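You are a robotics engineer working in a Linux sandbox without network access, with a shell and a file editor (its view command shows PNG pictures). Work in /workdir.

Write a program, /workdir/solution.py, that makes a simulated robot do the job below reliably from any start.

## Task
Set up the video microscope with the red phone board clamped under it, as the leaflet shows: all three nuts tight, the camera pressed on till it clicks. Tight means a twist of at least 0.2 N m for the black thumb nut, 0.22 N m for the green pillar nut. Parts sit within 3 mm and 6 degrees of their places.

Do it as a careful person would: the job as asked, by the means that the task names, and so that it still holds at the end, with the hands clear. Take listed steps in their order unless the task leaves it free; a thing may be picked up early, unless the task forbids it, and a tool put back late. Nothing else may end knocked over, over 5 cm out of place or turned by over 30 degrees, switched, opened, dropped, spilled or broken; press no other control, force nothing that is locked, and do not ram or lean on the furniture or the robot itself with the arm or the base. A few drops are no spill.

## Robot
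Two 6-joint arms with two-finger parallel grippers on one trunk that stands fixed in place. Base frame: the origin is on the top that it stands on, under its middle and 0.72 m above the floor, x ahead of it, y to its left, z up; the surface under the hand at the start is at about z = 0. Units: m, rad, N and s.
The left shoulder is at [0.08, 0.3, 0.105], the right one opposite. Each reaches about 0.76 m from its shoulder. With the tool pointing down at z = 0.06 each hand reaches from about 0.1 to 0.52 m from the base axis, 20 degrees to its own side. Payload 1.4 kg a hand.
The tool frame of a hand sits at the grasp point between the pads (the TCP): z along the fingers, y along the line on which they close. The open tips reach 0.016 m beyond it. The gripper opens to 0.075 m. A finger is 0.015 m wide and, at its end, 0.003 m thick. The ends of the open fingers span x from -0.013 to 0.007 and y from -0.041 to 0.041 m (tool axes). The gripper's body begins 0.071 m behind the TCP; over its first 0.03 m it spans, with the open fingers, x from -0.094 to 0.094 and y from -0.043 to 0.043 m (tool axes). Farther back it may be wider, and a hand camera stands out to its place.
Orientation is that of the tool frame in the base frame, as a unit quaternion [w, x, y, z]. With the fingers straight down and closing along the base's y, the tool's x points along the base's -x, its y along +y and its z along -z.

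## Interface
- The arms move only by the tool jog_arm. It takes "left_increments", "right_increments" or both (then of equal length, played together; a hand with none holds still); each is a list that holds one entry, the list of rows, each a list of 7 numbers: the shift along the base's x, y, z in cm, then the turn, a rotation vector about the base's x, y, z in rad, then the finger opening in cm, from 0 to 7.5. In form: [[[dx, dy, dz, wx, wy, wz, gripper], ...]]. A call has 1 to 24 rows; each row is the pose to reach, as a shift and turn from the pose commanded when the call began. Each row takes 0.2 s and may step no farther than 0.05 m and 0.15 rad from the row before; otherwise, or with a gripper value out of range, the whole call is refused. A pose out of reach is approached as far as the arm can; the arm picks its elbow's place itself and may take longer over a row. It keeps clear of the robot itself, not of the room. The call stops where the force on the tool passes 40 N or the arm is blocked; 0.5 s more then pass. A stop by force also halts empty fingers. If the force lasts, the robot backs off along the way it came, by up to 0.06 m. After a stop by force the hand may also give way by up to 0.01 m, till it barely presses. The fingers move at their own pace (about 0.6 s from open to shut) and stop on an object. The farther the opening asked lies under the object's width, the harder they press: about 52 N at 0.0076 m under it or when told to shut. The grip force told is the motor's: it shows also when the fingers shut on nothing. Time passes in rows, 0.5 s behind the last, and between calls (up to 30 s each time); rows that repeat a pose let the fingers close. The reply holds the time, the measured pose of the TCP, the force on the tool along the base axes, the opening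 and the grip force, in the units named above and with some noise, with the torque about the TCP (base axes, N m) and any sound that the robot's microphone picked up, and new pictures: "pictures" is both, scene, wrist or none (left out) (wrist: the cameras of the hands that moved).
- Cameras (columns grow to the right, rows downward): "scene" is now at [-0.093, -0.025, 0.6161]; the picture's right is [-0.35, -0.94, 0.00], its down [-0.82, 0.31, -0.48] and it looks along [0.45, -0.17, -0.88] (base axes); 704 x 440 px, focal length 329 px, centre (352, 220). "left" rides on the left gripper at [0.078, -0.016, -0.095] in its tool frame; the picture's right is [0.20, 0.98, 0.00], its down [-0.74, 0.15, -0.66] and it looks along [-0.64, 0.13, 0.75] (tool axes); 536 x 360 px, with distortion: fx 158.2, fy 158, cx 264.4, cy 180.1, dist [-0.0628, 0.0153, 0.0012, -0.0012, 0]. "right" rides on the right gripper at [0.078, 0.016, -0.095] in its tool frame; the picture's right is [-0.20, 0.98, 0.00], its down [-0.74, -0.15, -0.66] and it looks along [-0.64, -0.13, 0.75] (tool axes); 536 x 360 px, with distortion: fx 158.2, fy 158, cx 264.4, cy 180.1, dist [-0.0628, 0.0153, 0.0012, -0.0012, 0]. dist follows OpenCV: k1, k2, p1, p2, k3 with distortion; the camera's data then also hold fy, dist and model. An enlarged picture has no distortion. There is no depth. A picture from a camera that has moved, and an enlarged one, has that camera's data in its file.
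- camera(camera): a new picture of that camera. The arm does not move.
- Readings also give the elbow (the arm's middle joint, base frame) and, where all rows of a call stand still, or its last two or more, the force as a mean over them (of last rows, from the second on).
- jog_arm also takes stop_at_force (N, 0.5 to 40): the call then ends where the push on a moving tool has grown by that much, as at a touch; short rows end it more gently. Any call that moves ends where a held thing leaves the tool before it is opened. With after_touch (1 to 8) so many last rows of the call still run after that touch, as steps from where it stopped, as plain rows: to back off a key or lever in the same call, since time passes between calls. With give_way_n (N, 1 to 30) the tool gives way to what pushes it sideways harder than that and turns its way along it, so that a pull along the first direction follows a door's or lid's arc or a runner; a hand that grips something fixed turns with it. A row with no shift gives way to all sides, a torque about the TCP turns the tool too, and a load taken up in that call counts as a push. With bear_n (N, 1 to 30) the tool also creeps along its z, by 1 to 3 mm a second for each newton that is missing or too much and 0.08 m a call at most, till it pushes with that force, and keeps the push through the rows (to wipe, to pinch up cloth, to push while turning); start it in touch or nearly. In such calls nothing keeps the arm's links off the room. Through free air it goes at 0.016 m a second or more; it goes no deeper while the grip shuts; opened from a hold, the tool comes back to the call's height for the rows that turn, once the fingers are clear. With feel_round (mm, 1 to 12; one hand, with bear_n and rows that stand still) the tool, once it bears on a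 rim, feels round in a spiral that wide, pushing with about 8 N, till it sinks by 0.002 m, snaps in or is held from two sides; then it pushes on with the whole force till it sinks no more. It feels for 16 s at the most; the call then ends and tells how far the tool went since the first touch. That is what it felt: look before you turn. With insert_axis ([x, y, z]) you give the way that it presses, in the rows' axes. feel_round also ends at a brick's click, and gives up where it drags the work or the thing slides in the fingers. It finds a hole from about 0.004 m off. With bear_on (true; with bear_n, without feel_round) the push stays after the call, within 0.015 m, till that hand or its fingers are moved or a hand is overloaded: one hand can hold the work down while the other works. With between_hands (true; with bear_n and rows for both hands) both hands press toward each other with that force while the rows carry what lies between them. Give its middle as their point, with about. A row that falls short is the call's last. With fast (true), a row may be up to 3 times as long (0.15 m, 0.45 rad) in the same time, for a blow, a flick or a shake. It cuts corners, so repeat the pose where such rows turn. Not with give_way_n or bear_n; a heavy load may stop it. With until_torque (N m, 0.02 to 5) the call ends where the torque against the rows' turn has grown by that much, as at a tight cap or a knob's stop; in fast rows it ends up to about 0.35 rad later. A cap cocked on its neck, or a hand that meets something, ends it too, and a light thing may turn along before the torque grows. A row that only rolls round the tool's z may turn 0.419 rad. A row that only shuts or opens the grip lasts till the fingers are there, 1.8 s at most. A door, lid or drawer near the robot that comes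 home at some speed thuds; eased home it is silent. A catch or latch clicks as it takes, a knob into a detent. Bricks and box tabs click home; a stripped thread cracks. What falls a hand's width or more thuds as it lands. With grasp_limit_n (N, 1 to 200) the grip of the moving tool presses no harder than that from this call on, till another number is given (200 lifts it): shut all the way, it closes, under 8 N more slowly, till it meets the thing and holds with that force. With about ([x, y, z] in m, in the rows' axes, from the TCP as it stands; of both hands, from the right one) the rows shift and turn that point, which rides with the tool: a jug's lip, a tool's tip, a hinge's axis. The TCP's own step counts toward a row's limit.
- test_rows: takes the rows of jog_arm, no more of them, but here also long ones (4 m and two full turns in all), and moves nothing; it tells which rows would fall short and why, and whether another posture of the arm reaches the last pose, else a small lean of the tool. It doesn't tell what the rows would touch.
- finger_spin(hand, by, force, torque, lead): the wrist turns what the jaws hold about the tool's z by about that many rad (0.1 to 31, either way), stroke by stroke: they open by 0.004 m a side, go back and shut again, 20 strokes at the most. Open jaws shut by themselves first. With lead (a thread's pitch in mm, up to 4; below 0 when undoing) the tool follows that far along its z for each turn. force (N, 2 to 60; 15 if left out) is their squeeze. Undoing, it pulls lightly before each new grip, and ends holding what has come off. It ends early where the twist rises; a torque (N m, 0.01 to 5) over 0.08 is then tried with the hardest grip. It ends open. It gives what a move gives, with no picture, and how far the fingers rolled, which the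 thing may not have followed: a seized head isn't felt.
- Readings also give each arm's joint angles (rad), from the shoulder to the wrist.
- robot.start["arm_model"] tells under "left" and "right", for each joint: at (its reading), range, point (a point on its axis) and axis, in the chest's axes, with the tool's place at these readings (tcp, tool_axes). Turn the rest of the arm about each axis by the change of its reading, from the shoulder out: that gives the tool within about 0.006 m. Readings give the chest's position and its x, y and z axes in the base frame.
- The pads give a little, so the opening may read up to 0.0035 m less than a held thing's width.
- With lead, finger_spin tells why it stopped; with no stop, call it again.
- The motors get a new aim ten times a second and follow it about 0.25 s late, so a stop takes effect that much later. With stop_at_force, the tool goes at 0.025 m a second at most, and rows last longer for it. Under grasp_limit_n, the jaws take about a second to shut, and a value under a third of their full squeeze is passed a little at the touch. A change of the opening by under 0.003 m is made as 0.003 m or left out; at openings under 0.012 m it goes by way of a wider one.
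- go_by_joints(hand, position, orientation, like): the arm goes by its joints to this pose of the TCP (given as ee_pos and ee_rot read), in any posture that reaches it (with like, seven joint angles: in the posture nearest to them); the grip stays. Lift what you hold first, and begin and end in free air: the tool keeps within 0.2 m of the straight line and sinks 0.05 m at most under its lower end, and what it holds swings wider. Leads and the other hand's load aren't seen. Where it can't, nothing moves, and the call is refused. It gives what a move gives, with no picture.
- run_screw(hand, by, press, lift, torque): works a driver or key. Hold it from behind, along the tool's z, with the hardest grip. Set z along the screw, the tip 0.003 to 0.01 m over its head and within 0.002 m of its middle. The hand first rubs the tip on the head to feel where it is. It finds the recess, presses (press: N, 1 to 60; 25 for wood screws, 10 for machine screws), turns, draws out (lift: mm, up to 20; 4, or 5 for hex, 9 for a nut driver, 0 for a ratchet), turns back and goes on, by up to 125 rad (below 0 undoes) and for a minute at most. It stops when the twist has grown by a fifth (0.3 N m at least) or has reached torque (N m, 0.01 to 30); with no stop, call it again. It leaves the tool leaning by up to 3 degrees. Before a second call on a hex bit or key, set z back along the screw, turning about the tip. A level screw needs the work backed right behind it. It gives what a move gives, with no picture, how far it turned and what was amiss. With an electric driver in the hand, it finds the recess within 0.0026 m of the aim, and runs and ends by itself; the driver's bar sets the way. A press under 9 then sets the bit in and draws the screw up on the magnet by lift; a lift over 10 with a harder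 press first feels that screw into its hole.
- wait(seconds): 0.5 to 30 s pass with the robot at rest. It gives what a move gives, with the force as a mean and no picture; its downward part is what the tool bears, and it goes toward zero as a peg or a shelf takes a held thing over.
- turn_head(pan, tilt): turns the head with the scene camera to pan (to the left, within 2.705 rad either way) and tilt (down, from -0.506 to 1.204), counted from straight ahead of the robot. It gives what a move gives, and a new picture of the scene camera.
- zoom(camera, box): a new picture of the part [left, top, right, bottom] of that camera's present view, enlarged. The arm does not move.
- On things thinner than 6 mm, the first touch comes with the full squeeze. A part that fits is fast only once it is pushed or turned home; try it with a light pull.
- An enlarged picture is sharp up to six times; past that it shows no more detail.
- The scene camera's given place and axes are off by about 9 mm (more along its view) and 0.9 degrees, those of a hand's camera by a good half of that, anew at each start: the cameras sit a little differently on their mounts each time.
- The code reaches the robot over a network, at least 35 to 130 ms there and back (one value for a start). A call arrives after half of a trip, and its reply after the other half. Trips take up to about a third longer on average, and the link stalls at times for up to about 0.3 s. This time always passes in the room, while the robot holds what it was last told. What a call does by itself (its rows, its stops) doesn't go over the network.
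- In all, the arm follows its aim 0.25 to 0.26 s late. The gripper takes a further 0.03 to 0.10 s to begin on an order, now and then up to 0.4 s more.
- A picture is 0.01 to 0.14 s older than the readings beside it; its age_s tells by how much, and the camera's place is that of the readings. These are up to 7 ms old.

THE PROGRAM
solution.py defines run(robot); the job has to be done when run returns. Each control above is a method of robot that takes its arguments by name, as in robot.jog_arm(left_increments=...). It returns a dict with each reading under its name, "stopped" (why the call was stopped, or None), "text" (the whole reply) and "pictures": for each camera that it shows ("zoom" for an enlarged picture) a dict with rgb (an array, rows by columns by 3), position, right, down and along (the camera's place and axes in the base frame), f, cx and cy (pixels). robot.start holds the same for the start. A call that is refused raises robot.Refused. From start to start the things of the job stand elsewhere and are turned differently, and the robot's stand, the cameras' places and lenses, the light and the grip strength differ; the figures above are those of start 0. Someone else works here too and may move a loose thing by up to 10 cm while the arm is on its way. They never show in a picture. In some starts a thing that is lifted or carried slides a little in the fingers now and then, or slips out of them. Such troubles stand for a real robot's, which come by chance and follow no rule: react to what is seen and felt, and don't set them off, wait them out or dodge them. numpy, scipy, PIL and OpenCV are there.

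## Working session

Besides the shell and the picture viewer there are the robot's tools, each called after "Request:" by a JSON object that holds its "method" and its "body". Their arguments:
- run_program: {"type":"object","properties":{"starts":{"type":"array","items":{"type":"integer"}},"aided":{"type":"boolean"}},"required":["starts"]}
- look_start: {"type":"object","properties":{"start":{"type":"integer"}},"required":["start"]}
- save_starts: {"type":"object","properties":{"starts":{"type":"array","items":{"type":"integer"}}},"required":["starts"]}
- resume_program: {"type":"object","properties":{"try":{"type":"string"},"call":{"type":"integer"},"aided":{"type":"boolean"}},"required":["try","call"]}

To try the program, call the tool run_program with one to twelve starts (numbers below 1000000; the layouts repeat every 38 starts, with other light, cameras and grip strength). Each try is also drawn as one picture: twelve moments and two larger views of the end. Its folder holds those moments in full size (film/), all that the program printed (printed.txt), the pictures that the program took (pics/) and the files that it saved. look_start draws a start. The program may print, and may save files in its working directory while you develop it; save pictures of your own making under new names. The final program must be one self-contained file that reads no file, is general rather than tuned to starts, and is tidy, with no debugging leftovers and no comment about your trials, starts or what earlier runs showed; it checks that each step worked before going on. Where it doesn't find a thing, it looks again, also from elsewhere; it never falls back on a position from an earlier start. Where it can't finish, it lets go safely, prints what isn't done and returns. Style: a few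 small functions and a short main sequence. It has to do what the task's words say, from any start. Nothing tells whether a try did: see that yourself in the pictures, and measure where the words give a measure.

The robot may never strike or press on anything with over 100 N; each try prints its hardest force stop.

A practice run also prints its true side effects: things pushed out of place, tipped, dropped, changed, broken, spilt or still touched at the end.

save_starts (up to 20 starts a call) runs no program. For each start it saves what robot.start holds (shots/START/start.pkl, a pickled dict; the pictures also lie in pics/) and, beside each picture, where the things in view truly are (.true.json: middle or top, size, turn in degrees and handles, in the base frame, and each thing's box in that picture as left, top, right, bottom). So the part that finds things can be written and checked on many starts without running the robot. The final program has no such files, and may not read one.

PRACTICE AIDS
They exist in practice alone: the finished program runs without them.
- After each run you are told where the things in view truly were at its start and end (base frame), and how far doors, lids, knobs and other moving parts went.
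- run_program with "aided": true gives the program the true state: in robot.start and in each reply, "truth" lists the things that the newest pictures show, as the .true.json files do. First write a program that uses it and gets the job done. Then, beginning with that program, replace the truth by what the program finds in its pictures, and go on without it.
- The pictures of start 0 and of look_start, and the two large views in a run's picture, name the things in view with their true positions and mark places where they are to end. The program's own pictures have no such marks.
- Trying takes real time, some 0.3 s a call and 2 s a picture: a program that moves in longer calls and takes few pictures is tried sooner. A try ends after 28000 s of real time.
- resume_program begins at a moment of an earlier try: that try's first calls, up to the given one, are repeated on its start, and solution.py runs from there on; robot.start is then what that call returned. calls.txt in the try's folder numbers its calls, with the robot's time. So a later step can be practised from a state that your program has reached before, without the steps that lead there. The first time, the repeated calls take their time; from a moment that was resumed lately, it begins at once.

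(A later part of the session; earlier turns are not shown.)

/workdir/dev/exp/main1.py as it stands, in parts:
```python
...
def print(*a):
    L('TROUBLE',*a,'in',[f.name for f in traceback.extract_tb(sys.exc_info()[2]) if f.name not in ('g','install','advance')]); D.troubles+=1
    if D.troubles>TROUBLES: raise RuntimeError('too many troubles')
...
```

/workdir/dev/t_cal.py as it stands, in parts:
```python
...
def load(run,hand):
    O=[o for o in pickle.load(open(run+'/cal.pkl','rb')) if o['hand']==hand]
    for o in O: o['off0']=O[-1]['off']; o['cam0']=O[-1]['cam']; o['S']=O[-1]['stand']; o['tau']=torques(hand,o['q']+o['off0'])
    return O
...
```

```bash
cd /workdir && sed -n 496,517p runs/045_start1/dbg.txt | cut -c1-190; echo; sed -n 498,526p runs/045_start19/dbg.txt | cut -c1-190; echo; sed -n 895,913p runs/045_start17/dbg.txt | cut -c1-190
```

```text
[436 927s]     screw_down: off (-0.4 -2.4 2.5 | 0.1 0.1 36.0) aim [ 0.1 -0.1  0. ] F [0.44 0.55 0.66] T [-0.11 -0.04  0.11] w 23.7
[438 929s] TEXT jog_arm ['stopped in row 3 (right hand): the torque grew by the amount asked; the commanded pose is now the measured one']
[439 931s]     screw_down: off (-1.1 0.9 3.7 | 0.2 -0.0 0.1) aim [ 0.1 -0.1 -0. ] F [-0.1   0.42  0.6 ] T [-0.08  0.02  0.03] w 23.1
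[439 931s]    SCREW_DOWN 57 drop 0
[441 933s]   grip (34.2,) width 34.2 squeeze 0.1
[443 934s] see#311 r stand: ok sc 0.92 n 318 moved (1.4 -1.8 0.6 | -0.4 -0.0 -0.1) sd (3.6 3.1 1.9 | 0.6 0.7 0.6) px/mm 1.7
[443 934s] see#312 r right thumb nut: ok sc 0.81 n 48 moved (0.3 -0.4 -0.0 | -0.9 -1.8 0.7) sd (0.8 0.7 1.3 | 1.2 1.2 1.2) px/mm 1.2
[444 934s] see#313 l stand: ok sc 0.59 n 438 moved (1.2 -0.0 0.2 | 1.0 1.3 -0.9) sd (0.1 0.3 0.2 | 0.2 0.2 0.2) px/mm 1.2
[444 934s] see#314 l right thumb nut: ok sc 0.84 n 34 moved (3.8 -1.4 1.8 | 0.4 1.5 1.4) sd (0.5 0.4 0.9 | 0.8 0.9 1.1) px/mm 0.9
[445 934s] see#315 s stand: ok sc 0.93 n 455 moved (-0.0 -0.1 -0.1 | -0.0 -0.0 0.0) sd (0.2 0.2 0.2 | 0.2 0.2 0.2) px/mm 1.5
[445 934s] see#316 s right thumb nut: ok sc 0.84 n 48 moved (-2.4 0.8 -2.2 | -0.3 -0.8 0.9) sd (0.2 0.3 0.3 | 0.5 0.6 1.1) px/mm 1.3
[446 934s] see#317 r stand: ok sc 0.90 n 329 moved (0.3 -0.9 0.3 | -0.5 0.3 1.1) sd (0.3 0.2 0.3 | 0.2 0.2 0.2) px/mm 1.7
[446 934s] see#318 r right thumb nut: ok sc 0.83 n 46 moved (1.5 0.5 1.2 | -0.4 -1.2 1.6) sd (1.3 1.4 2.0 | 0.8 0.8 2.9) px/mm 1.1
[447 934s] see#319 l stand: ok sc 0.62 n 462 moved (1.1 0.1 0.3 | 1.0 1.0 -0.7) sd (0.1 0.2 0.2 | 0.2 0.2 0.2) px/mm 1.2
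[447 934s] see#320 l right thumb nut: ok sc 0.61 n 27 moved (1.4 -1.5 -1.8 | -2.6 -0.1 0.9) sd (0.4 0.4 0.6 | 0.7 0.7 2.6) px/mm 1.0
[449 941s] see#321 l stand: ok sc 0.60 n 434 moved (1.0 0.2 0.4 | 0.9 1.0 -0.7) sd (0.1 0.2 0.2 | 0.2 0.2 0.2) px/mm 1.2
[449 941s] see#322 l right thumb nut: ok sc 0.89 n 34 moved (4.0 -1.1 2.8 | -0.7 0.7 0.1) sd (0.7 0.7 1.2 | 1.2 1.2 1.2) px/mm 0.9
[450 941s] see#323 s stand: ok sc 0.94 n 520 moved (-0.1 0.0 -0.2 | -0.0 -0.0 0.1) sd (0.2 0.2 0.2 | 0.2 0.2 0.2) px/mm 1.5
[450 941s] see#324 s right thumb nut: ok sc 0.90 n 59 moved (-3.1 0.5 -2.8 | -0.3 -1.7 -0.2) sd (0.3 0.7 0.3 | 0.6 0.7 1.2) px/mm 1.3
[451 941s] see#325 l stand: ok sc 0.61 n 454 moved (1.0 0.2 0.4 | 0.8 0.8 -0.4) sd (0.1 0.2 0.2 | 0.2 0.2 0.2) px/mm 1.2
[451 941s] see#326 l right thumb nut: ok sc 0.60 n 28 moved (2.3 -2.8 -3.3 | -1.8 0.3 -0.0) sd (1.3 1.4 2.0 | 0.8 0.8 2.7) px/mm 1.0
[452 941s] RESULT right thumb nut False (4.0 -5.2 -6.7 | -3.0 1.1 -1.0) TRUE [30. 45.]

[419 855s]    SCREW_DOWN 45 drop 0
[421 857s]   grip (34.2,) width 34.1 squeeze 0.0
[423 859s] see#309 l stand: ok sc 0.87 n 351 moved (-1.1 -4.0 0.8 | -0.5 0.1 -0.4) sd (2.9 3.8 2.3 | 0.7 0.6 0.6) px/mm 1.1
[423 859s] see#310 l right thumb nut: ok sc 0.93 n 52 moved (0.4 -0.1 -0.7 | -2.0 0.0 -0.2) sd (0.8 0.8 1.3 | 1.2 1.2 1.2) px/mm 1.3
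[424 859s] see#311 r stand: ok sc 0.62 n 253 moved (1.1 0.2 0.7 | -0.4 1.0 1.4) sd (0.1 0.3 0.2 | 0.2 0.2 0.2) px/mm 1.0
[424 859s] see#312 r right thumb nut: ok sc 0.84 n 35 moved (2.9 2.1 0.6 | 0.1 0.3 0.2) sd (0.5 0.5 0.5 | 0.6 0.6 1.1) px/mm 1.2
[425 859s] see#313 s stand: ok sc 0.95 n 378 moved (-0.5 0.2 -0.3 | -0.0 -0.1 -0.3) sd (0.2 0.1 0.2 | 0.2 0.2 0.2) px/mm 1.6
[425 859s] see#314 s right thumb nut: NO sc 0.00 n 0 moved (0.0 0.0 0.0 | 0.0 0.0 0.0) sd (0.2 0.3 0.3 | 0.4 0.5 1.1) px/mm 1.6
[428 866s] see#315 r stand: ok sc 0.65 n 272 moved (1.1 0.2 0.9 | -0.1 0.9 1.2) sd (0.1 0.3 0.2 | 0.2 0.2 0.2) px/mm 1.0
[428 866s] see#316 r right thumb nut: ok sc 0.82 n 44 moved (2.9 0.4 1.2 | -0.7 -0.7 0.1) sd (0.7 0.7 1.2 | 1.2 1.2 1.2) px/mm 1.2
[429 866s] see#317 s stand: ok sc 0.95 n 575 moved (-0.4 0.3 -0.4 | 0.1 -0.0 -0.3) sd (0.2 0.1 0.2 | 0.2 0.2 0.2) px/mm 1.6
[429 866s] see#318 s right thumb nut: ok sc 0.91 n 58 moved (-2.7 -0.1 -2.1 | -0.6 -0.2 -0.6) sd (0.2 0.7 0.4 | 0.5 0.6 1.2) px/mm 1.6
[430 866s] see#319 r stand: ok sc 0.68 n 282 moved (1.2 0.2 0.8 | -0.2 0.9 1.0) sd (0.1 0.3 0.2 | 0.2 0.2 0.2) px/mm 1.1
[430 866s] see#320 r right thumb nut: NO sc 0.42 n 30 moved (-0.4 -0.1 -1.9 | 1.3 2.1 -3.1) sd (1.7 0.3 2.6 | 0.8 0.8 2.6) px/mm 1.2
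[431 866s] RESULT right thumb nut False (1.8 -0.2 -5.0 | -2.1 1.1 -4.0) TRUE [30. 45.]
[431 866s] TROUBLE the right thumb nut does not sit right; trying again in ['deliver']
[432 866s] see#321 r stand: ok sc 0.72 n 267 moved (1.2 0.0 0.8 | -0.2 0.8 0.9) sd (0.1 0.3 0.2 | 0.2 0.2 0.2) px/mm 1.0
[432 866s] see#322 r right thumb nut: ok sc 0.83 n 44 moved (2.5 0.4 0.7 | -0.9 -0.7 0.3) sd (0.7 0.7 1.2 | 1.2 1.2 1.2) px/mm 1.2
[433 866s] see#323 s stand: ok sc 0.95 n 577 moved (-0.5 0.2 -0.4 | 0.1 -0.0 -0.4) sd (0.2 0.1 0.2 | 0.2 0.2 0.2) px/mm 1.6
[433 866s] see#324 s right thumb nut: ok sc 0.94 n 57 moved (-2.4 -0.2 -1.8 | -0.6 0.1 -0.6) sd (0.2 0.7 0.4 | 0.5 0.6 1.2) px/mm 1.6
[434 866s] see#325 r stand: ok sc 0.74 n 280 moved (1.3 -0.0 0.8 | -0.2 0.7 0.7) sd (0.1 0.3 0.2 | 0.2 0.2 0.2) px/mm 1.1
[434 866s] see#326 r right thumb nut: ok sc 0.48 n 25 moved (0.3 0.4 -1.4 | 3.0 0.5 -2.7) sd (1.7 0.3 2.6 | 0.7 0.8 2.5) px/mm 1.2
[435 866s] see#327 r stand: ok sc 0.78 n 271 moved (1.3 -0.1 0.8 | -0.2 0.6 0.6) sd (0.1 0.2 0.2 | 0.2 0.2 0.2) px/mm 1.0
[435 866s] see#328 r right thumb nut: ok sc 0.80 n 44 moved (2.2 0.4 0.8 | -0.8 -0.9 0.3) sd (0.7 0.7 1.2 | 1.2 1.2 1.2) px/mm 1.2
[436 866s] see#329 s stand: ok sc 0.95 n 581 moved (-0.5 0.2 -0.4 | 0.1 -0.0 -0.4) sd (0.2 0.1 0.2 | 0.2 0.2 0.2) px/mm 1.6
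[436 866s] see#330 s right thumb nut: ok sc 0.92 n 58 moved (-2.3 -0.2 -1.7 | -0.7 0.2 -0.7) sd (0.2 0.7 0.4 | 0.5 0.6 1.2) px/mm 1.6
[437 866s] see#331 r stand: ok sc 0.77 n 281 moved (1.3 -0.0 0.7 | -0.3 0.6 0.6) sd (0.1 0.2 0.2 | 0.2 0.2 0.2) px/mm 1.1
[437 866s] see#332 r right thumb nut: ok sc 0.54 n 27 moved (-1.0 -0.2 -1.8 | 1.9 2.4 -5.5) sd (1.7 0.3 2.6 | 0.7 0.8 2.5) px/mm 1.2
[438 866s] RESULT right thumb nut False (1.2 -0.3 -6.8 | -0.8 3.9 -8.9) TRUE [30. 45.]

[801 1552s]    SCREW_DOWN 53 drop 0
[803 1554s]   grip (42.2,) width 42.3 squeeze 0.0
[805 1556s] see#556 r stand: NO sc 0.00 n 0 moved (0.0 0.0 0.0 | 0.0 0.0 0.0) sd (5.1 3.5 2.6 | 0.5 0.8 0.6) px/mm 1.3
[805 1556s] see#557 r green nut: ok sc 0.80 n 49 moved (5.0 4.2 -5.1 | -1.4 -0.4 0.1) sd (3.1 2.7 3.4 | 1.3 1.4 1.3) px/mm 1.2
[806 1556s] see#558 l stand: ok sc 0.75 n 107 moved (2.2 -0.9 0.0 | 1.3 -0.5 -0.3) sd (0.2 0.2 0.2 | 0.2 0.2 0.2) px/mm 1.2
[806 1556s] see#559 l green nut: ok sc 0.83 n 45 moved (2.1 -0.5 3.4 | 0.2 0.8 -0.2) sd (0.7 0.7 1.1 | 0.5 0.6 1.1) px/mm 1.0
[807 1556s] see#560 s stand: ok sc 0.97 n 455 moved (-0.2 0.1 -0.1 | -0.0 0.1 0.1) sd (0.2 0.1 0.2 | 0.2 0.2 0.2) px/mm 1.4
[807 1556s] see#561 s green nut: ok sc 0.88 n 64 moved (-2.8 -0.1 -2.2 | -0.2 -0.4 -0.4) sd (0.3 0.7 0.4 | 0.4 0.4 1.1) px/mm 1.5
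[808 1556s] see#562 r stand: NO sc 1.00 n 7 moved (2.7 4.5 -1.4 | 0.5 -0.4 0.4) sd (1.3 1.9 0.8 | 0.3 0.4 0.5) px/mm 1.3
[808 1556s] see#563 r green nut: ok sc 0.56 n 55 moved (-1.3 -0.7 4.0 | 0.7 -0.1 2.1) sd (1.9 1.5 2.0 | 0.8 0.7 2.4) px/mm 1.2
[809 1556s] see#564 l stand: ok sc 0.69 n 113 moved (1.6 -0.6 0.2 | 1.1 -0.4 -0.0) sd (0.2 0.2 0.2 | 0.2 0.2 0.2) px/mm 1.2
[809 1556s] see#565 l green nut: ok sc 0.69 n 39 moved (2.2 -0.3 -2.2 | -1.1 -1.2 -1.2) sd (0.5 0.3 0.5 | 0.5 0.5 2.2) px/mm 1.0
[811 1561s] see#566 l stand: ok sc 0.76 n 107 moved (1.2 -0.2 0.3 | 0.9 -0.4 -0.0) sd (0.1 0.2 0.2 | 0.2 0.2 0.2) px/mm 1.2
[811 1561s] see#567 l green nut: ok sc 0.87 n 45 moved (1.7 -0.2 1.8 | -0.8 2.5 0.5) sd (0.7 0.7 1.2 | 1.2 1.2 1.2) px/mm 1.0
[812 1561s] see#568 s stand: ok sc 0.97 n 454 moved (-0.2 0.1 -0.1 | -0.1 0.1 0.1) sd (0.2 0.1 0.2 | 0.2 0.2 0.2) px/mm 1.4
[812 1561s] see#569 s green nut: ok sc 0.93 n 79 moved (-2.5 0.6 -1.6 | 0.2 -1.3 -0.4) sd (0.3 0.7 0.4 | 0.5 0.5 1.1) px/mm 1.5
[813 1561s] see#570 l stand: ok sc 0.72 n 109 moved (1.0 -0.3 0.3 | 0.8 -0.4 0.2) sd (0.1 0.2 0.2 | 0.2 0.2 0.2) px/mm 1.2
[813 1561s] see#571 l green nut: ok sc 0.65 n 34 moved (2.7 -0.3 -1.8 | -0.1 -1.6 -1.3) sd (1.8 0.4 1.9 | 0.6 0.6 2.3) px/mm 1.0
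[814 1561s] RESULT green nut False (3.9 -0.1 -4.7 | -1.2 -0.7 -0.7) TRUE [181. 196.]
```

```bash
cd /workdir && ls runs/045_start1/pics | sed -n 200,215p; python3 - <<'E'
import glob,json
last=None
for f in sorted(glob.glob('/workdir/runs/045_start1/pics/*.json')):
    if 'true' in f: continue
    d=json.load(open(f)); n=int(f.split('/')[-1][:3])
    if 215<n<275: print(f.split('/')[-1],d.get('position'),d.get('along'))
E
grep -n -E "see#(2[6-9][0-9]|30[0-9]|310) " runs/045_start1/dbg.txt | cut -c1-170 | tail -32
```

```text
185_zoom.png
186_zoom.json
186_zoom.png
187_zoom.json
187_zoom.png
188_zoom.json
188_zoom.png
189_right.json
189_right.png
195_zoom.json
195_zoom.png
197_zoom.json
197_zoom.png
201_zoom.json
201_zoom.png
202_zoom.json
216_zoom.json [0.2571, -0.4141, 0.1458] [0.1419, 0.7715, -0.6202]
217_zoom.json [0.229, -0.0115, 0.2053] [0.6332, -0.6534, -0.4149]
218_zoom.json [-0.0968, -0.0432, 0.621] [0.4461, -0.3045, -0.8416]
227_zoom.json [0.2596, -0.4194, 0.1486] [0.1352, 0.7701, -0.6234]
228_zoom.json [0.2288, -0.0117, 0.2052] [0.6325, -0.6536, -0.4155]
229_zoom.json [-0.0968, -0.0432, 0.621] [0.4461, -0.3045, -0.8416]
230_zoom.json [0.2599, -0.4196, 0.1484] [0.1366, 0.77, -0.6233]
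233_zoom.json [0.2287, -0.0118, 0.2051] [0.6323, -0.6537, -0.4158]
234_zoom.json [-0.0968, -0.0432, 0.621] [0.4461, -0.3045, -0.8416]
235_right.json [0.2138, -0.2859, 0.4092] [0.6807, -0.1378, 0.7196]
241_zoom.json [0.2842, 0.0362, 0.1473] [0.437, -0.4671, -0.7687]
243_zoom.json [0.2815, 0.0375, 0.1273] [0.4247, -0.4723, -0.7723]
248_zoom.json [0.283, 0.0377, 0.1416] [0.4175, -0.4791, -0.7722]
249_zoom.json [-0.0968, -0.0432, 0.621] [0.4461, -0.3045, -0.8416]
255_zoom.json [0.2068, -0.141, 0.2031] [0.4706, -0.813, -0.3427]
256_zoom.json [-0.0968, -0.0432, 0.621] [0.4461, -0.3045, -0.8416]
257_zoom.json [0.2932, -0.3747, 0.1878] [-0.1418, -0.6191, -0.7724]
258_zoom.json [0.2932, -0.3747, 0.1878] [-0.1418, -0.6191, -0.7724]
259_zoom.json [0.2069, -0.141, 0.2029] [0.4706, -0.8128, -0.3433]
260_zoom.json [-0.0968, -0.0432, 0.621] [0.4461, -0.3045, -0.8416]
262_zoom.json [0.2068, -0.141, 0.2028] [0.4704, -0.8127, -0.3437]
263_zoom.json [-0.0968, -0.0432, 0.621] [0.4461, -0.3045, -0.8416]
264_zoom.json [0.2956, -0.376, 0.1664] [-0.1433, -0.6243, -0.7679]
265_zoom.json [0.2956, -0.376, 0.1664] [-0.1433, -0.6243, -0.7679]
266_zoom.json [0.2068, -0.141, 0.2028] [0.4703, -0.8127, -0.3438]
267_zoom.json [-0.0968, -0.0432, 0.621] [0.4461, -0.3045, -0.8416]
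433:[369 722s] see#279 r teal cradle: ok sc 0.95 n 208 moved (0.0 0.1 0.1 | 0.0 -0.1 -0.0) sd (0.3 0.2 0.4 | 0.3 0.2 0.2) px/mm 3.0
434:[369 722s] see#280 r red phone board: ok sc 0.99 n 374 moved (-0.5 0.1 1.3 | 0.2 -0.1 0.1) sd (0.2 0.2 0.4 | 0.2 0.2 0.2) px/mm 3.1
435:[369 722s] see#281 r right gold clamp: ok sc 0.77 n 165 moved (-0.2 -0.7 -0.4 | 0.1 3.5 -0.4) sd (0.2 0.3 0.4 | 0.4 0.8 0.3) px/mm 2.8
436:[369 722s] see#282 r right thumb nut: ok sc 0.85 n 93 moved (0.2 -0.1 -0.4 | 0.0 -0.1 -0.0) sd (0.4 0.2 0.6 | 0.3 0.4 0.4) px/mm 3.7
437:[370 722s] see#283 l stand: ok sc 0.85 n 285 moved (0.1 -0.1 -0.1 | -0.0 -0.1 0.1) sd (0.2 0.5 0.3 | 0.2 0.2 0.2) px/mm 3.2
438:[370 722s] see#284 l teal cradle: ok sc 0.92 n 262 moved (-0.1 -0.1 0.2 | 0.2 -0.1 0.0) sd (0.2 0.4 0.2 | 0.2 0.2 0.2) px/mm 3.1
439:[370 722s] see#285 l red phone board: ok sc 0.84 n 288 moved (-0.0 0.1 0.1 | 0.2 0.0 0.0) sd (0.2 0.3 0.2 | 0.2 0.2 0.2) px/mm 3.1
440:[370 722s] see#286 l right gold clamp: ok sc 0.71 n 99 moved (-0.2 0.1 -0.0 | 0.3 -1.1 0.0) sd (0.2 0.4 0.3 | 0.4 0.5 0.3) px/mm 2.6
441:[370 722s] see#287 l right thumb nut: ok sc 0.94 n 23 moved (-1.3 0.5 2.2 | -0.1 0.5 -0.1) sd (0.4 0.4 0.6 | 0.3 0.4 0.4) px/mm 2.6
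442:[371 722s] see#288 s stand: ok sc 0.84 n 369 moved (0.1 0.1 -0.0 | 0.1 0.1 -0.1) sd (0.2 0.2 0.2 | 0.2 0.2 0.2) px/mm 3.0
443:[371 722s] see#289 s teal cradle: ok sc 0.98 n 354 moved (0.1 0.2 -0.0 | 0.0 -0.1 -0.1) sd (0.2 0.2 0.2 | 0.2 0.2 0.2) px/mm 2.8
444:[371 722s] see#290 s red phone board: ok sc 1.00 n 502 moved (0.1 0.1 0.0 | -0.0 0.0 -0.1) sd (0.2 0.2 0.2 | 0.2 0.2 0.2) px/mm 2.8
445:[371 722s] see#291 s right gold clamp: ok sc 0.71 n 137 moved (-0.1 0.0 -0.1 | 0.3 -0.2 -0.3) sd (0.2 0.2 0.2 | 0.3 0.4 0.2) px/mm 2.7
446:[371 722s] see#292 s right thumb nut: ok sc 0.96 n 23 moved (-0.2 -0.2 -0.0 | -0.1 -0.2 -0.0) sd (0.2 0.2 0.3 | 0.3 0.3 0.4) px/mm 2.9
448:[373 726s] see#293 l stand: ok sc 0.91 n 410 moved (0.2 -0.1 0.1 | -0.1 0.1 -0.0) sd (0.2 0.4 0.2 | 0.2 0.2 0.2) px/mm 1.2
449:[374 726s] see#294 s stand: ok sc 0.92 n 446 moved (-0.0 -0.0 -0.1 | -0.1 0.0 -0.1) sd (0.2 0.2 0.2 | 0.2 0.2 0.2) px/mm 1.5
450:[375 726s] see#295 r right thumb nut: ok sc 0.80 n 95 moved (0.3 0.0 -0.5 | 0.1 0.4 -0.0) sd (0.4 0.2 0.6 | 0.4 0.8 0.5) px/mm 6.0
451:[376 726s] see#296 r stand: ok sc 0.81 n 273 moved (-0.5 0.6 0.4 | 0.1 0.1 0.0) sd (1.1 1.0 0.6 | 0.3 0.3 0.3) px/mm 5.5
452:[376 726s] see#297 r teal cradle: ok sc 0.95 n 160 moved (-0.1 0.1 0.1 | 0.1 -0.2 -0.1) sd (0.3 0.2 0.3 | 0.2 0.2 0.2) px/mm 3.7
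453:[376 726s] see#298 r red phone board: ok sc 0.98 n 272 moved (-0.4 0.1 0.7 | 0.1 -0.1 0.1) sd (0.2 0.2 0.3 | 0.2 0.2 0.2) px/mm 3.8
454:[376 726s] see#299 r right gold clamp: ok sc 0.75 n 142 moved (-0.1 -0.3 -0.0 | -0.0 0.8 -0.2) sd (0.2 0.2 0.3 | 0.3 0.4 0.2) px/mm 3.4
455:[376 726s] see#300 r right thumb nut: ok sc 0.78 n 96 moved (0.4 -0.1 -0.6 | 0.1 0.0 -0.0) sd (0.3 0.2 0.4 | 0.3 0.4 0.5) px/mm 4.0
456:[377 726s] see#301 l stand: ok sc 0.81 n 378 moved (0.1 -0.3 -0.0 | -0.0 -0.0 0.1) sd (0.2 0.3 0.2 | 0.2 0.2 0.2) px/mm 3.2
457:[377 726s] see#302 l teal cradle: ok sc 0.93 n 292 moved (0.1 -0.1 0.2 | 0.1 0.0 0.1) sd (0.1 0.3 0.2 | 0.2 0.2 0.2) px/mm 3.1
458:[377 726s] see#303 l red phone board: ok sc 0.85 n 286 moved (0.0 -0.0 0.0 | 0.1 -0.0 0.0) sd (0.1 0.3 0.2 | 0.2 0.2 0.2) px/mm 3.1
459:[377 726s] see#304 l right gold clamp: ok sc 0.68 n 101 moved (-0.0 -0.0 0.1 | -0.0 -0.3 0.1) sd (0.2 0.3 0.2 | 0.2 0.3 0.2) px/mm 2.6
460:[377 726s] see#305 l right thumb nut: ok sc 0.94 n 23 moved (-0.2 0.1 0.6 | 0.3 0.2 -0.0) sd (0.3 0.3 0.4 | 0.3 0.4 0.5) px/mm 2.6
461:[378 726s] see#306 s stand: ok sc 0.85 n 399 moved (-0.0 0.1 -0.0 | 0.1 0.1 -0.1) sd (0.2 0.2 0.2 | 0.2 0.2 0.2) px/mm 3.0
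462:[378 726s] see#307 s teal cradle: ok sc 0.99 n 389 moved (0.0 0.2 -0.1 | -0.0 -0.1 -0.0) sd (0.2 0.2 0.2 | 0.2 0.2 0.2) px/mm 2.8
463:[378 726s] see#308 s red phone board: ok sc 1.00 n 500 moved (0.0 0.1 -0.0 | -0.0 0.0 -0.0) sd (0.2 0.2 0.2 | 0.2 0.2 0.2) px/mm 2.8
464:[378 726s] see#309 s right gold clamp: ok sc 0.65 n 109 moved (-0.0 -0.0 -0.0 | -0.1 -0.2 0.1) sd (0.2 0.2 0.2 | 0.2 0.3 0.2) px/mm 2.7
465:[378 726s] see#310 s right thumb nut: ok sc 0.93 n 52 moved (0.0 0.1 -0.2 | 0.1 0.2 -0.0) sd (0.2 0.2 0.2 | 0.3 0.3 0.5) px/mm 2.8
```

```bash
cd /workdir && for s in 11 19; do n=$(grep -n "TROUBLE.*nut slipped" runs/045_start$s/dbg.txt | head -1 | cut -d: -f1); sed -n $((n-22)),$((n+3))p runs/045_start$s/dbg.txt | grep -v "see#" | cut -c1-220; echo; done
```

```text
[529 1032s]     screw_down: off (-0.5 -0.1 2.7 | -0.2 0.0 -0.2) aim [ 0.9  4.1 -6.5] F [-0.4  1.2  1.5] T [0.03 0.01 0.04] w 24.6
[531 1038s]     screw_down: off (0.3 0.2 2.9 | 0.2 0.1 0.3) aim [ 0.6  4.  -6.1] F [-1.1 -0.1  1.9] T [0.26 0.13 0.03] w 23.0
[533 1044s]     screw_down: off (-0.3 -0.2 4.8 | -0.0 -0.1 -0.2) aim [ 1.   4.1 -7.7] F [-0.3 -2.9  3.8] T [ 0.26  0.11 -0.01] w 24.6
[535 1050s]     screw_down: off (1.1 0.2 2.3 | -0.0 0.0 0.4) aim [-0.2  3.9 -6.7] F [-1.3 -0.5  1.3] T [-0.05 -0.01  0.04] w 24.6
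[537 1056s]     screw_down: off (-0.1 -0.0 3.1 | -0.0 -0.0 -0.2) aim [ 0.   3.9 -6.6] F [ 0.8 -3.1  3.3] T [0.19 0.19 0.01] w 23.0
[539 1061s]     screw_down: off (-0.7 -0.0 2.7 | 0.1 0.1 0.1) aim [ 0.6  4.  -6. ] F [-3.1  0.2  1.6] T [-0.07 -0.03  0.01] w 24.6
[541 1067s]     screw_down: off (0.8 -0.2 4.1 | -0.3 -0.5 -0.1) aim [ 0.1  4.1 -6.9] F [-0.6 -2.4  2.3] T [0.   0.07 0.04] w 24.6
[543 1073s]     screw_down: off (-1.1 0.1 3.5 | 0.1 0.6 -0.2) aim [ 0.9  4.  -7.2] F [ 0.8 -3.4  3.9] T [0.35 0.16 0.  ] w 23.0
[545 1079s]     screw_down: off (0.6 0.1 2.4 | 0.2 -0.1 0.2) aim [ 0.4  4.  -6.3] F [-0.5 -3.1  3.2] T [ 0.02  0.01 -0.02] w 24.6
[547 1085s]     screw_down: off (0.3 -0.1 3.8 | -0.2 0.1 0.5) aim [ 0.1  4.1 -6.9] F [-0.2 -1.3  4.3] T [-0.15  0.    0.03] w 24.6
[549 1091s]     screw_down: off (0.3 -0.1 3.9 | -0.3 -0.2 -0.1) aim [-0.1  4.  -7.6] F [-0.4 -1.3  3.8] T [-0.02  0.18  0.07] w 23.0
[551 1096s]     screw_down: off (-0.6 0.2 2.3 | 0.3 0.2 -0.3) aim [ 0.4  3.9 -6.6] F [-1.7 -0.5  3. ] T [ 0.01 -0.02 -0.02] w 24.6
[553 1102s]     screw_down: off (-0.3 0.1 4.0 | 0.0 0.1 0.2) aim [ 0.7  3.8 -7.4] F [-1.  -2.   2.8] T [-0.15 -0.01  0.05] w 24.6
[555 1109s]     screw_down: off (0.5 -0.3 2.2 | -0.1 -0.1 0.1) aim [ 0.2  4.1 -6.3] F [0.1 0.4 1.7] T [-0.12  0.01  0.02] w 23.0
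[557 1114s]     screw_down: off (0.2 0.2 4.0 | 0.2 -0.1 -0.3) aim [ 0.  4. -7.] F [-0.9 -1.3  3.9] T [-0.02  0.06  0.02] w 24.2
[559 1120s]     screw_down: off (-0.2 0.1 3.4 | -0.3 0.1 -0.2) aim [ 0.2  3.8 -7.2] F [-0.5 -2.4  3.9] T [0.09 0.03 0.01] w 24.6
[561 1126s]     screw_down: off (-0.9 -0.2 3.2 | 0.1 0.2 0.3) aim [ 0.9  4.  -7.1] F [-1.9 -0.5  2.3] T [-0.11  0.04  0.06] w 23.0
[563 1132s]     screw_down: off (0.3 0.0 3.0 | 0.1 -0.2 -0.5) aim [ 0.8  4.  -6.9] F [-0.3 -3.   4. ] T [0.22 0.04 0.04] w 24.6
[565 1138s]     screw_down: off (0.2 -0.0 3.5 | -0.1 0.2 0.6) aim [ 0.4  4.  -7.1] F [-1.2 -1.7  2.5] T [-0.03  0.03  0.04] w 24.6
[567 1144s] TEXT jog_arm ['stopped in row 8 (left hand): the torque grew by the amount asked; the commanded pose is now the measured one']
[568 1145s]     screw_down: off (-3.2 -1.0 1.7 | -0.6 1.3 22.7) aim [ 2.1 -1.2 -3.4] F [-0.3   0.48 -0.48] T [-0.17 -0.06 -0.02] w 23.0
[570 1150s]     screw_down: off (3.9 -3.2 9.4 | -0.1 -1.2 -22.8) aim [ -0.2   6.5 -11.7] F [ 0.6 -3.5  3.8] T [0.04 0.05 0.06] w 0.0
[570 1150s] TROUBLE the right thumb nut slipped out of the fingers; trying again in ['deliver', 'screw_down', 'send', 'send', 'send']
[571 1152s]   grip (39.2,) width 39.0 squeeze 0.1

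[469 917s] MOVED red phone board [284. 109.  23.] [0.021, 0.024]
[470 922s] WIGGLE thumb hop (1.8 -1.2 -1.3 | 0.3 0.3 -0.2) level 13.0 rest 6.5 F [ 1.9 -1.8 -9.1]
[471 924s] FELT (1.4 -1.6 -1.9 | 0.4 0.4 -0.4) F [ 0.4 -0.2 -6.3]
[474 928s]    SLIDE 0 drop 0
[476 933s]     screw_down: off (-4.7 8.1 11.0 | -5.5 1.0 -104.3) aim [  4.2  -5.9 -12.1] F [ 1.8 -2.1  0.2] T [ 0.01 -0.01  0.03] w 0.0
[476 933s] TROUBLE the right thumb nut slipped out of the fingers; trying again in ['deliver', 'screw_down', 'send', 'send', 'send']
[477 934s]   grip (39.2,) width 39.0 squeeze 0.1
```

```bash
cd /workdir && awk -F'[][ ]' '$2>=408 && $2<=530' runs/045_start11/dbg.txt | cut -c1-200 | grep -v -E "cradle|board|clamp" | head -90
```

```text
[409 775s]   find merit 0.00 None
[414 785s]   find merit 0.08 [449. 604.  -3.]
[423 789s]   find merit 0.20 [314. 615.   2.]
[433 794s]   find merit 0.07 [ 782. -639.   -3.]
[435 801s]   grip (75.0,) width 74.9 squeeze 0.1
[438 806s]   find merit 0.16 [461. 620.   1.]
[439 811s] MOVED white collar [330. 505.   5.] [0.0, 0.009]
[441 811s]   find merit 0.11 [455. 619.  -2.]
[445 822s]   find merit 0.67 [574. 292.  -3.]
[445 822s] FOUND right thumb nut [575. 294.  -0.] up 1.00 views 7
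[445 822s] ===== right thumb nut left pinch 0 tilt 20 drop 0 sweep 90 cost 1.1  from [575. 294.  -0.] cpu 3
[447 829s]   grip (39.2,) width 38.6 squeeze 0.1
[449 832s] see#295 l right thumb nut: NO sc 0.04 n 126 moved (2.8 -1.6 2.4 | -0.1 -0.5 -0.0) sd (4.6 5.1 3.6 | 0.5 0.8 4.6) px/mm 5.8
[449 832s] TROUBLE the right thumb nut is not where it was; trying again in ['fetch', 'make_sure']
[450 834s] SEARCH right thumb nut
[452 834s]   find merit 0.82 [599. 293.   6.]
[452 834s] FOUND right thumb nut [583. 295.   0.] up 1.00 views 1
[452 834s] ===== right thumb nut left pinch 0 tilt 40 drop 0 sweep 120 cost 1.2  from [583. 295.   0.] cpu 3
[454 842s] see#296 l right thumb nut: ok sc 0.77 n 122 moved (-11.6 -0.6 -5.4 | 0.5 -0.6 0.2) sd (4.6 5.3 3.8 | 0.6 0.8 5.3) px/mm 6.3
[454 842s] TROUBLE the right thumb nut is not where it was; trying again in ['fetch', 'make_sure']
[454 842s] ===== right thumb nut left pinch 0 tilt 20 drop 0 sweep 90 cost 1.7  from [567. 293.  -0.] cpu 3
[456 848s] see#297 l right thumb nut: NO sc 0.10 n 118 moved (-1.2 -9.1 -1.9 | -0.2 0.4 -0.7) sd (4.7 7.4 3.6 | 0.6 0.8 2.9) px/mm 6.1
[456 848s] TROUBLE the right thumb nut is not where it was; trying again in ['fetch', 'make_sure']
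[457 851s] SEARCH right thumb nut
[459 851s]   find merit 0.78 [590. 295.   3.]
[459 851s] FOUND right thumb nut [578. 295.  -0.] up 1.00 views 1
[459 851s] ===== right thumb nut left pinch 0 tilt 40 drop 0 sweep 120 cost 1.8  from [578. 295.  -0.] cpu 3
[461 860s] see#298 l right thumb nut: ok sc 0.78 n 121 moved (-7.6 0.1 -6.1 | 0.6 -0.7 1.8) sd (4.6 5.2 3.7 | 0.6 0.8 5.3) px/mm 6.2
[461 860s] TROUBLE the right thumb nut is not where it was; trying again in ['fetch', 'make_sure']
[461 860s] ===== right thumb nut left pinch 0 tilt -10 drop 0 sweep 60 cost 2.1  from [566. 293.  -0.] cpu 3
[464 872s] see#299 l right thumb nut: ok sc 0.85 n 117 moved (1.9 -5.0 -2.9 | -1.8 -1.1 1.3) sd (4.7 7.6 3.5 | 0.6 0.8 3.3) px/mm 5.6
[465 874s]   settle l 1 calls, miss (2.6 -2.7 -7.3 | -1.6 -0.2 0.5) F [1.3 0.3 0.4] sag 
[466 874s] see#300 l right thumb nut: ok sc 0.85 n 120 moved (3.0 -0.9 -0.6 | -0.4 -1.0 -0.4) sd (2.2 2.7 2.4 | 0.5 0.6 2.4) px/mm 5.9
[469 882s]   settle l 3 calls, miss (0.0 0.2 -1.4 | -0.2 0.1 0.4) F [ 0.5  0.4 -0.4] sag [ -4.  -9.  -4.  17. -19.   8.]
[470 884s]   grip (0, 200) width 24.2 squeeze 50.1
[472 885s] see#301 l right thumb nut: ok sc 0.70 n 88 moved (0.6 -0.4 -1.3 | -0.5 -0.1 -0.0) sd (0.4 0.7 1.0 | 1.0 0.6 0.4) px/mm 5.8
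[474 887s] see#302 s right thumb nut: NO sc 0.26 n 56 moved (11.0 -9.7 6.3 | -0.3 -1.5 0.6) sd (3.0 5.5 2.0 | 0.6 0.6 1.2) px/mm 2.0
[474 887s] in hand (0.8 -0.2 0.4 | -0.0 0.5 0.0)
[477 905s] attend 430 mm 56 deg
[478 905s] see#303 s stand: ok sc 0.96 n 156 moved (-0.8 2.1 -0.4 | 0.0 -0.1 0.2) sd (0.8 0.9 0.6 | 0.2 0.2 0.2) px/mm 1.4
[479 905s] see#304 l right thumb nut: ok sc 0.69 n 88 moved (-0.2 0.0 -0.2 | -0.2 -0.4 -0.0) sd (0.3 0.4 0.8 | 0.8 0.5 0.4) px/mm 5.8
[480 905s] see#305 l stand: ok sc 0.93 n 213 moved (-0.3 -0.7 -1.8 | 0.4 0.6 0.0) sd (3.2 3.6 2.5 | 0.7 0.6 0.6) px/mm 6.9
[480 905s] see#309 l right thumb nut: ok sc 0.70 n 85 moved (-0.1 -0.3 -0.7 | -0.5 -0.4 -0.0) sd (0.2 0.3 0.6 | 0.4 0.4 0.4) px/mm 4.0
[482 908s] see#310 s stand: ok sc 0.86 n 398 moved (-0.7 -0.7 -0.5 | -0.0 0.0 0.1) sd (0.5 0.7 0.6 | 0.2 0.2 0.2) px/mm 2.9
[482 908s] see#314 s right thumb nut: NO sc 0.00 n 0 moved (0.0 0.0 0.0 | 0.0 0.0 0.0) sd (0.3 0.3 0.7 | 0.4 0.4 0.4) px/mm 2.8
[485 916s]   settle l 3 calls, miss (-0.6 -0.1 0.1 | 0.0 -0.1 -0.1) F [-0.2  0.9 -0.5] sag [ -1. -23.  20.  -9.  13.  12.]
[486 916s] see#315 s stand: ok sc 0.94 n 342 moved (0.1 0.0 -0.3 | -0.1 -0.0 0.1) sd (0.3 0.2 0.4 | 0.2 0.2 0.2) px/mm 1.6
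[487 916s] see#316 l right thumb nut: ok sc 0.72 n 89 moved (-0.2 -0.6 -1.0 | -1.3 -0.5 0.0) sd (0.3 0.4 0.8 | 0.7 0.5 0.5) px/mm 5.8
[488 916s] see#317 l stand: ok sc 0.80 n 219 moved (0.9 0.1 -1.2 | -0.1 0.1 -0.0) sd (1.0 1.0 0.7 | 0.3 0.3 0.3) px/mm 8.9
[488 916s] see#321 l right thumb nut: ok sc 0.81 n 86 moved (-0.1 -0.7 -1.3 | -0.8 -0.5 0.0) sd (0.2 0.3 0.6 | 0.4 0.4 0.5) px/mm 4.2
[489 916s] see#322 s stand: ok sc 0.88 n 379 moved (-0.0 0.0 0.0 | -0.0 -0.2 0.1) sd (0.2 0.2 0.3 | 0.2 0.2 0.2) px/mm 2.8
[489 916s] see#326 s right thumb nut: NO sc 0.00 n 0 moved (0.0 0.0 0.0 | 0.0 0.0 0.0) sd (0.3 0.3 0.7 | 0.4 0.4 0.5) px/mm 2.7
[491 925s] WIGGLE thumb hop (-0.2 -0.7 8.8 | -0.1 -0.1 -0.2) level 13.0 rest 6.5 F [ 1.3 -3.   0.5]
[492 927s] FELT (0.0 -0.6 6.2 | -0.3 -0.3 -0.4) F [ 0.4 -1.2  5.1]
[493 928s]    SLIDE 0 drop 0
[495 932s]     screw_down: off (2.8 -5.4 -3.2 | -3.0 -2.0 -60.6) aim [-2.   4.  -2.2] F [ 2.7 -3.6  2.6] T [0.28 0.21 0.05] w 23.4
[497 938s]     screw_down: off (-2.7 0.3 9.0 | -0.3 -0.2 -0.6) aim [ 0.2  4.2 -6.5] F [-0.1 -3.5  3.5] T [ 0.24  0.05 -0.02] w 24.6
[499 944s]     screw_down: off (-0.2 0.3 2.3 | 0.2 0.1 1.0) aim [ 0.2  4.1 -5.6] F [0.8 0.  2.9] T [0.02 0.06 0.03] w 24.6
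[501 949s]     screw_down: off (0.5 0.1 4.6 | -0.3 -0.1 -0.3) aim [-0.2  3.9 -7. ] F [ 1.2 -3.4  3.2] T [0.44 0.23 0.08] w 23.4
[503 955s]     screw_down: off (-0.6 -0.1 2.6 | 0.2 0.1 0.1) aim [ 0.3  4.1 -6.3] F [-0.8 -1.4  3.5] T [0.06 0.06 0.05] w 24.6
[505 961s]     screw_down: off (1.4 0.0 4.6 | -0.2 -0.1 0.1) aim [-1.   4.  -7.6] F [ 0.6 -2.8  3.8] T [0.09 0.1  0.04] w 24.6
[507 967s]     screw_down: off (-1.5 -0.4 2.9 | -0.3 0.2 -0.6) aim [ 0.5  4.3 -7.4] F [-0.2 -3.3  3.8] T [0.27 0.17 0.02] w 23.4
[509 973s]     screw_down: off (-0.6 0.4 2.7 | 0.3 0.0 0.0) aim [ 1.1  4.  -6.8] F [-0.2 -4.3  3.6] T [0.46 0.12 0.03] w 24.6
[511 979s]     screw_down: off (1.4 -0.0 4.6 | -0.3 -0.3 0.7) aim [-0.2  4.  -8.2] F [ 0.4 -3.   3.3] T [0.1  0.07 0.03] w 24.6
[513 985s]     screw_down: off (-0.3 0.0 1.6 | 0.2 0.3 -0.1) aim [-0.1  4.  -6.5] F [ 0.  -1.3  5.7] T [ 0.22  0.19 -0.01] w 23.0
[515 990s]     screw_down: off (0.2 -0.1 3.3 | 0.1 -0.3 -0.2) aim [-0.2  4.1 -6.6] F [-1.1 -0.3  5.2] T [0.14 0.07 0.09] w 24.6
[517 996s]     screw_down: off (-0.0 -0.1 4.2 | -0.2 0.1 0.2) aim [-0.2  4.1 -7.5] F [-0.2 -3.   4. ] T [0.19 0.07 0.03] w 24.6
[519 1002s]     screw_down: off (-0.8 0.2 3.1 | 0.0 0.1 -0.3) aim [ 0.6  4.  -7.3] F [-0.7  1.8  2. ] T [0.03 0.1  0.03] w 23.0
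[521 1008s]     screw_down: off (0.2 0.1 3.0 | 0.1 0.0 0.2) aim [ 0.3  3.9 -7.1] F [-0.7 -2.1  1.8] T [0.07 0.06 0.02] w 24.6
[523 1014s]     screw_down: off (0.1 -0.1 4.0 | -0.2 -0.0 0.1) aim [ 0.3  3.9 -7.8] F [ 0.  -2.2  4.2] T [0.08 0.11 0.04] w 24.6
[525 1020s]     screw_down: off (-0.3 -0.2 2.6 | -0.1 0.3 -0.4) aim [ 0.5  4.1 -7.2] F [-0.5 -3.5  3.8] T [0.24 0.03 0.03] w 23.0
[527 1026s]     screw_down: off (0.1 0.1 3.1 | 0.2 -0.1 0.2) aim [ 0.4  4.1 -7. ] F [-0.7 -2.   2. ] T [-0.04 -0.02  0.02] w 24.6
[529 1032s]     screw_down: off (-0.5 -0.1 2.7 | -0.2 0.0 -0.2) aim [ 0.9  4.1 -6.5] F [-0.4  1.2  1.5] T [0.03 0.01 0.04] w 24.6
```

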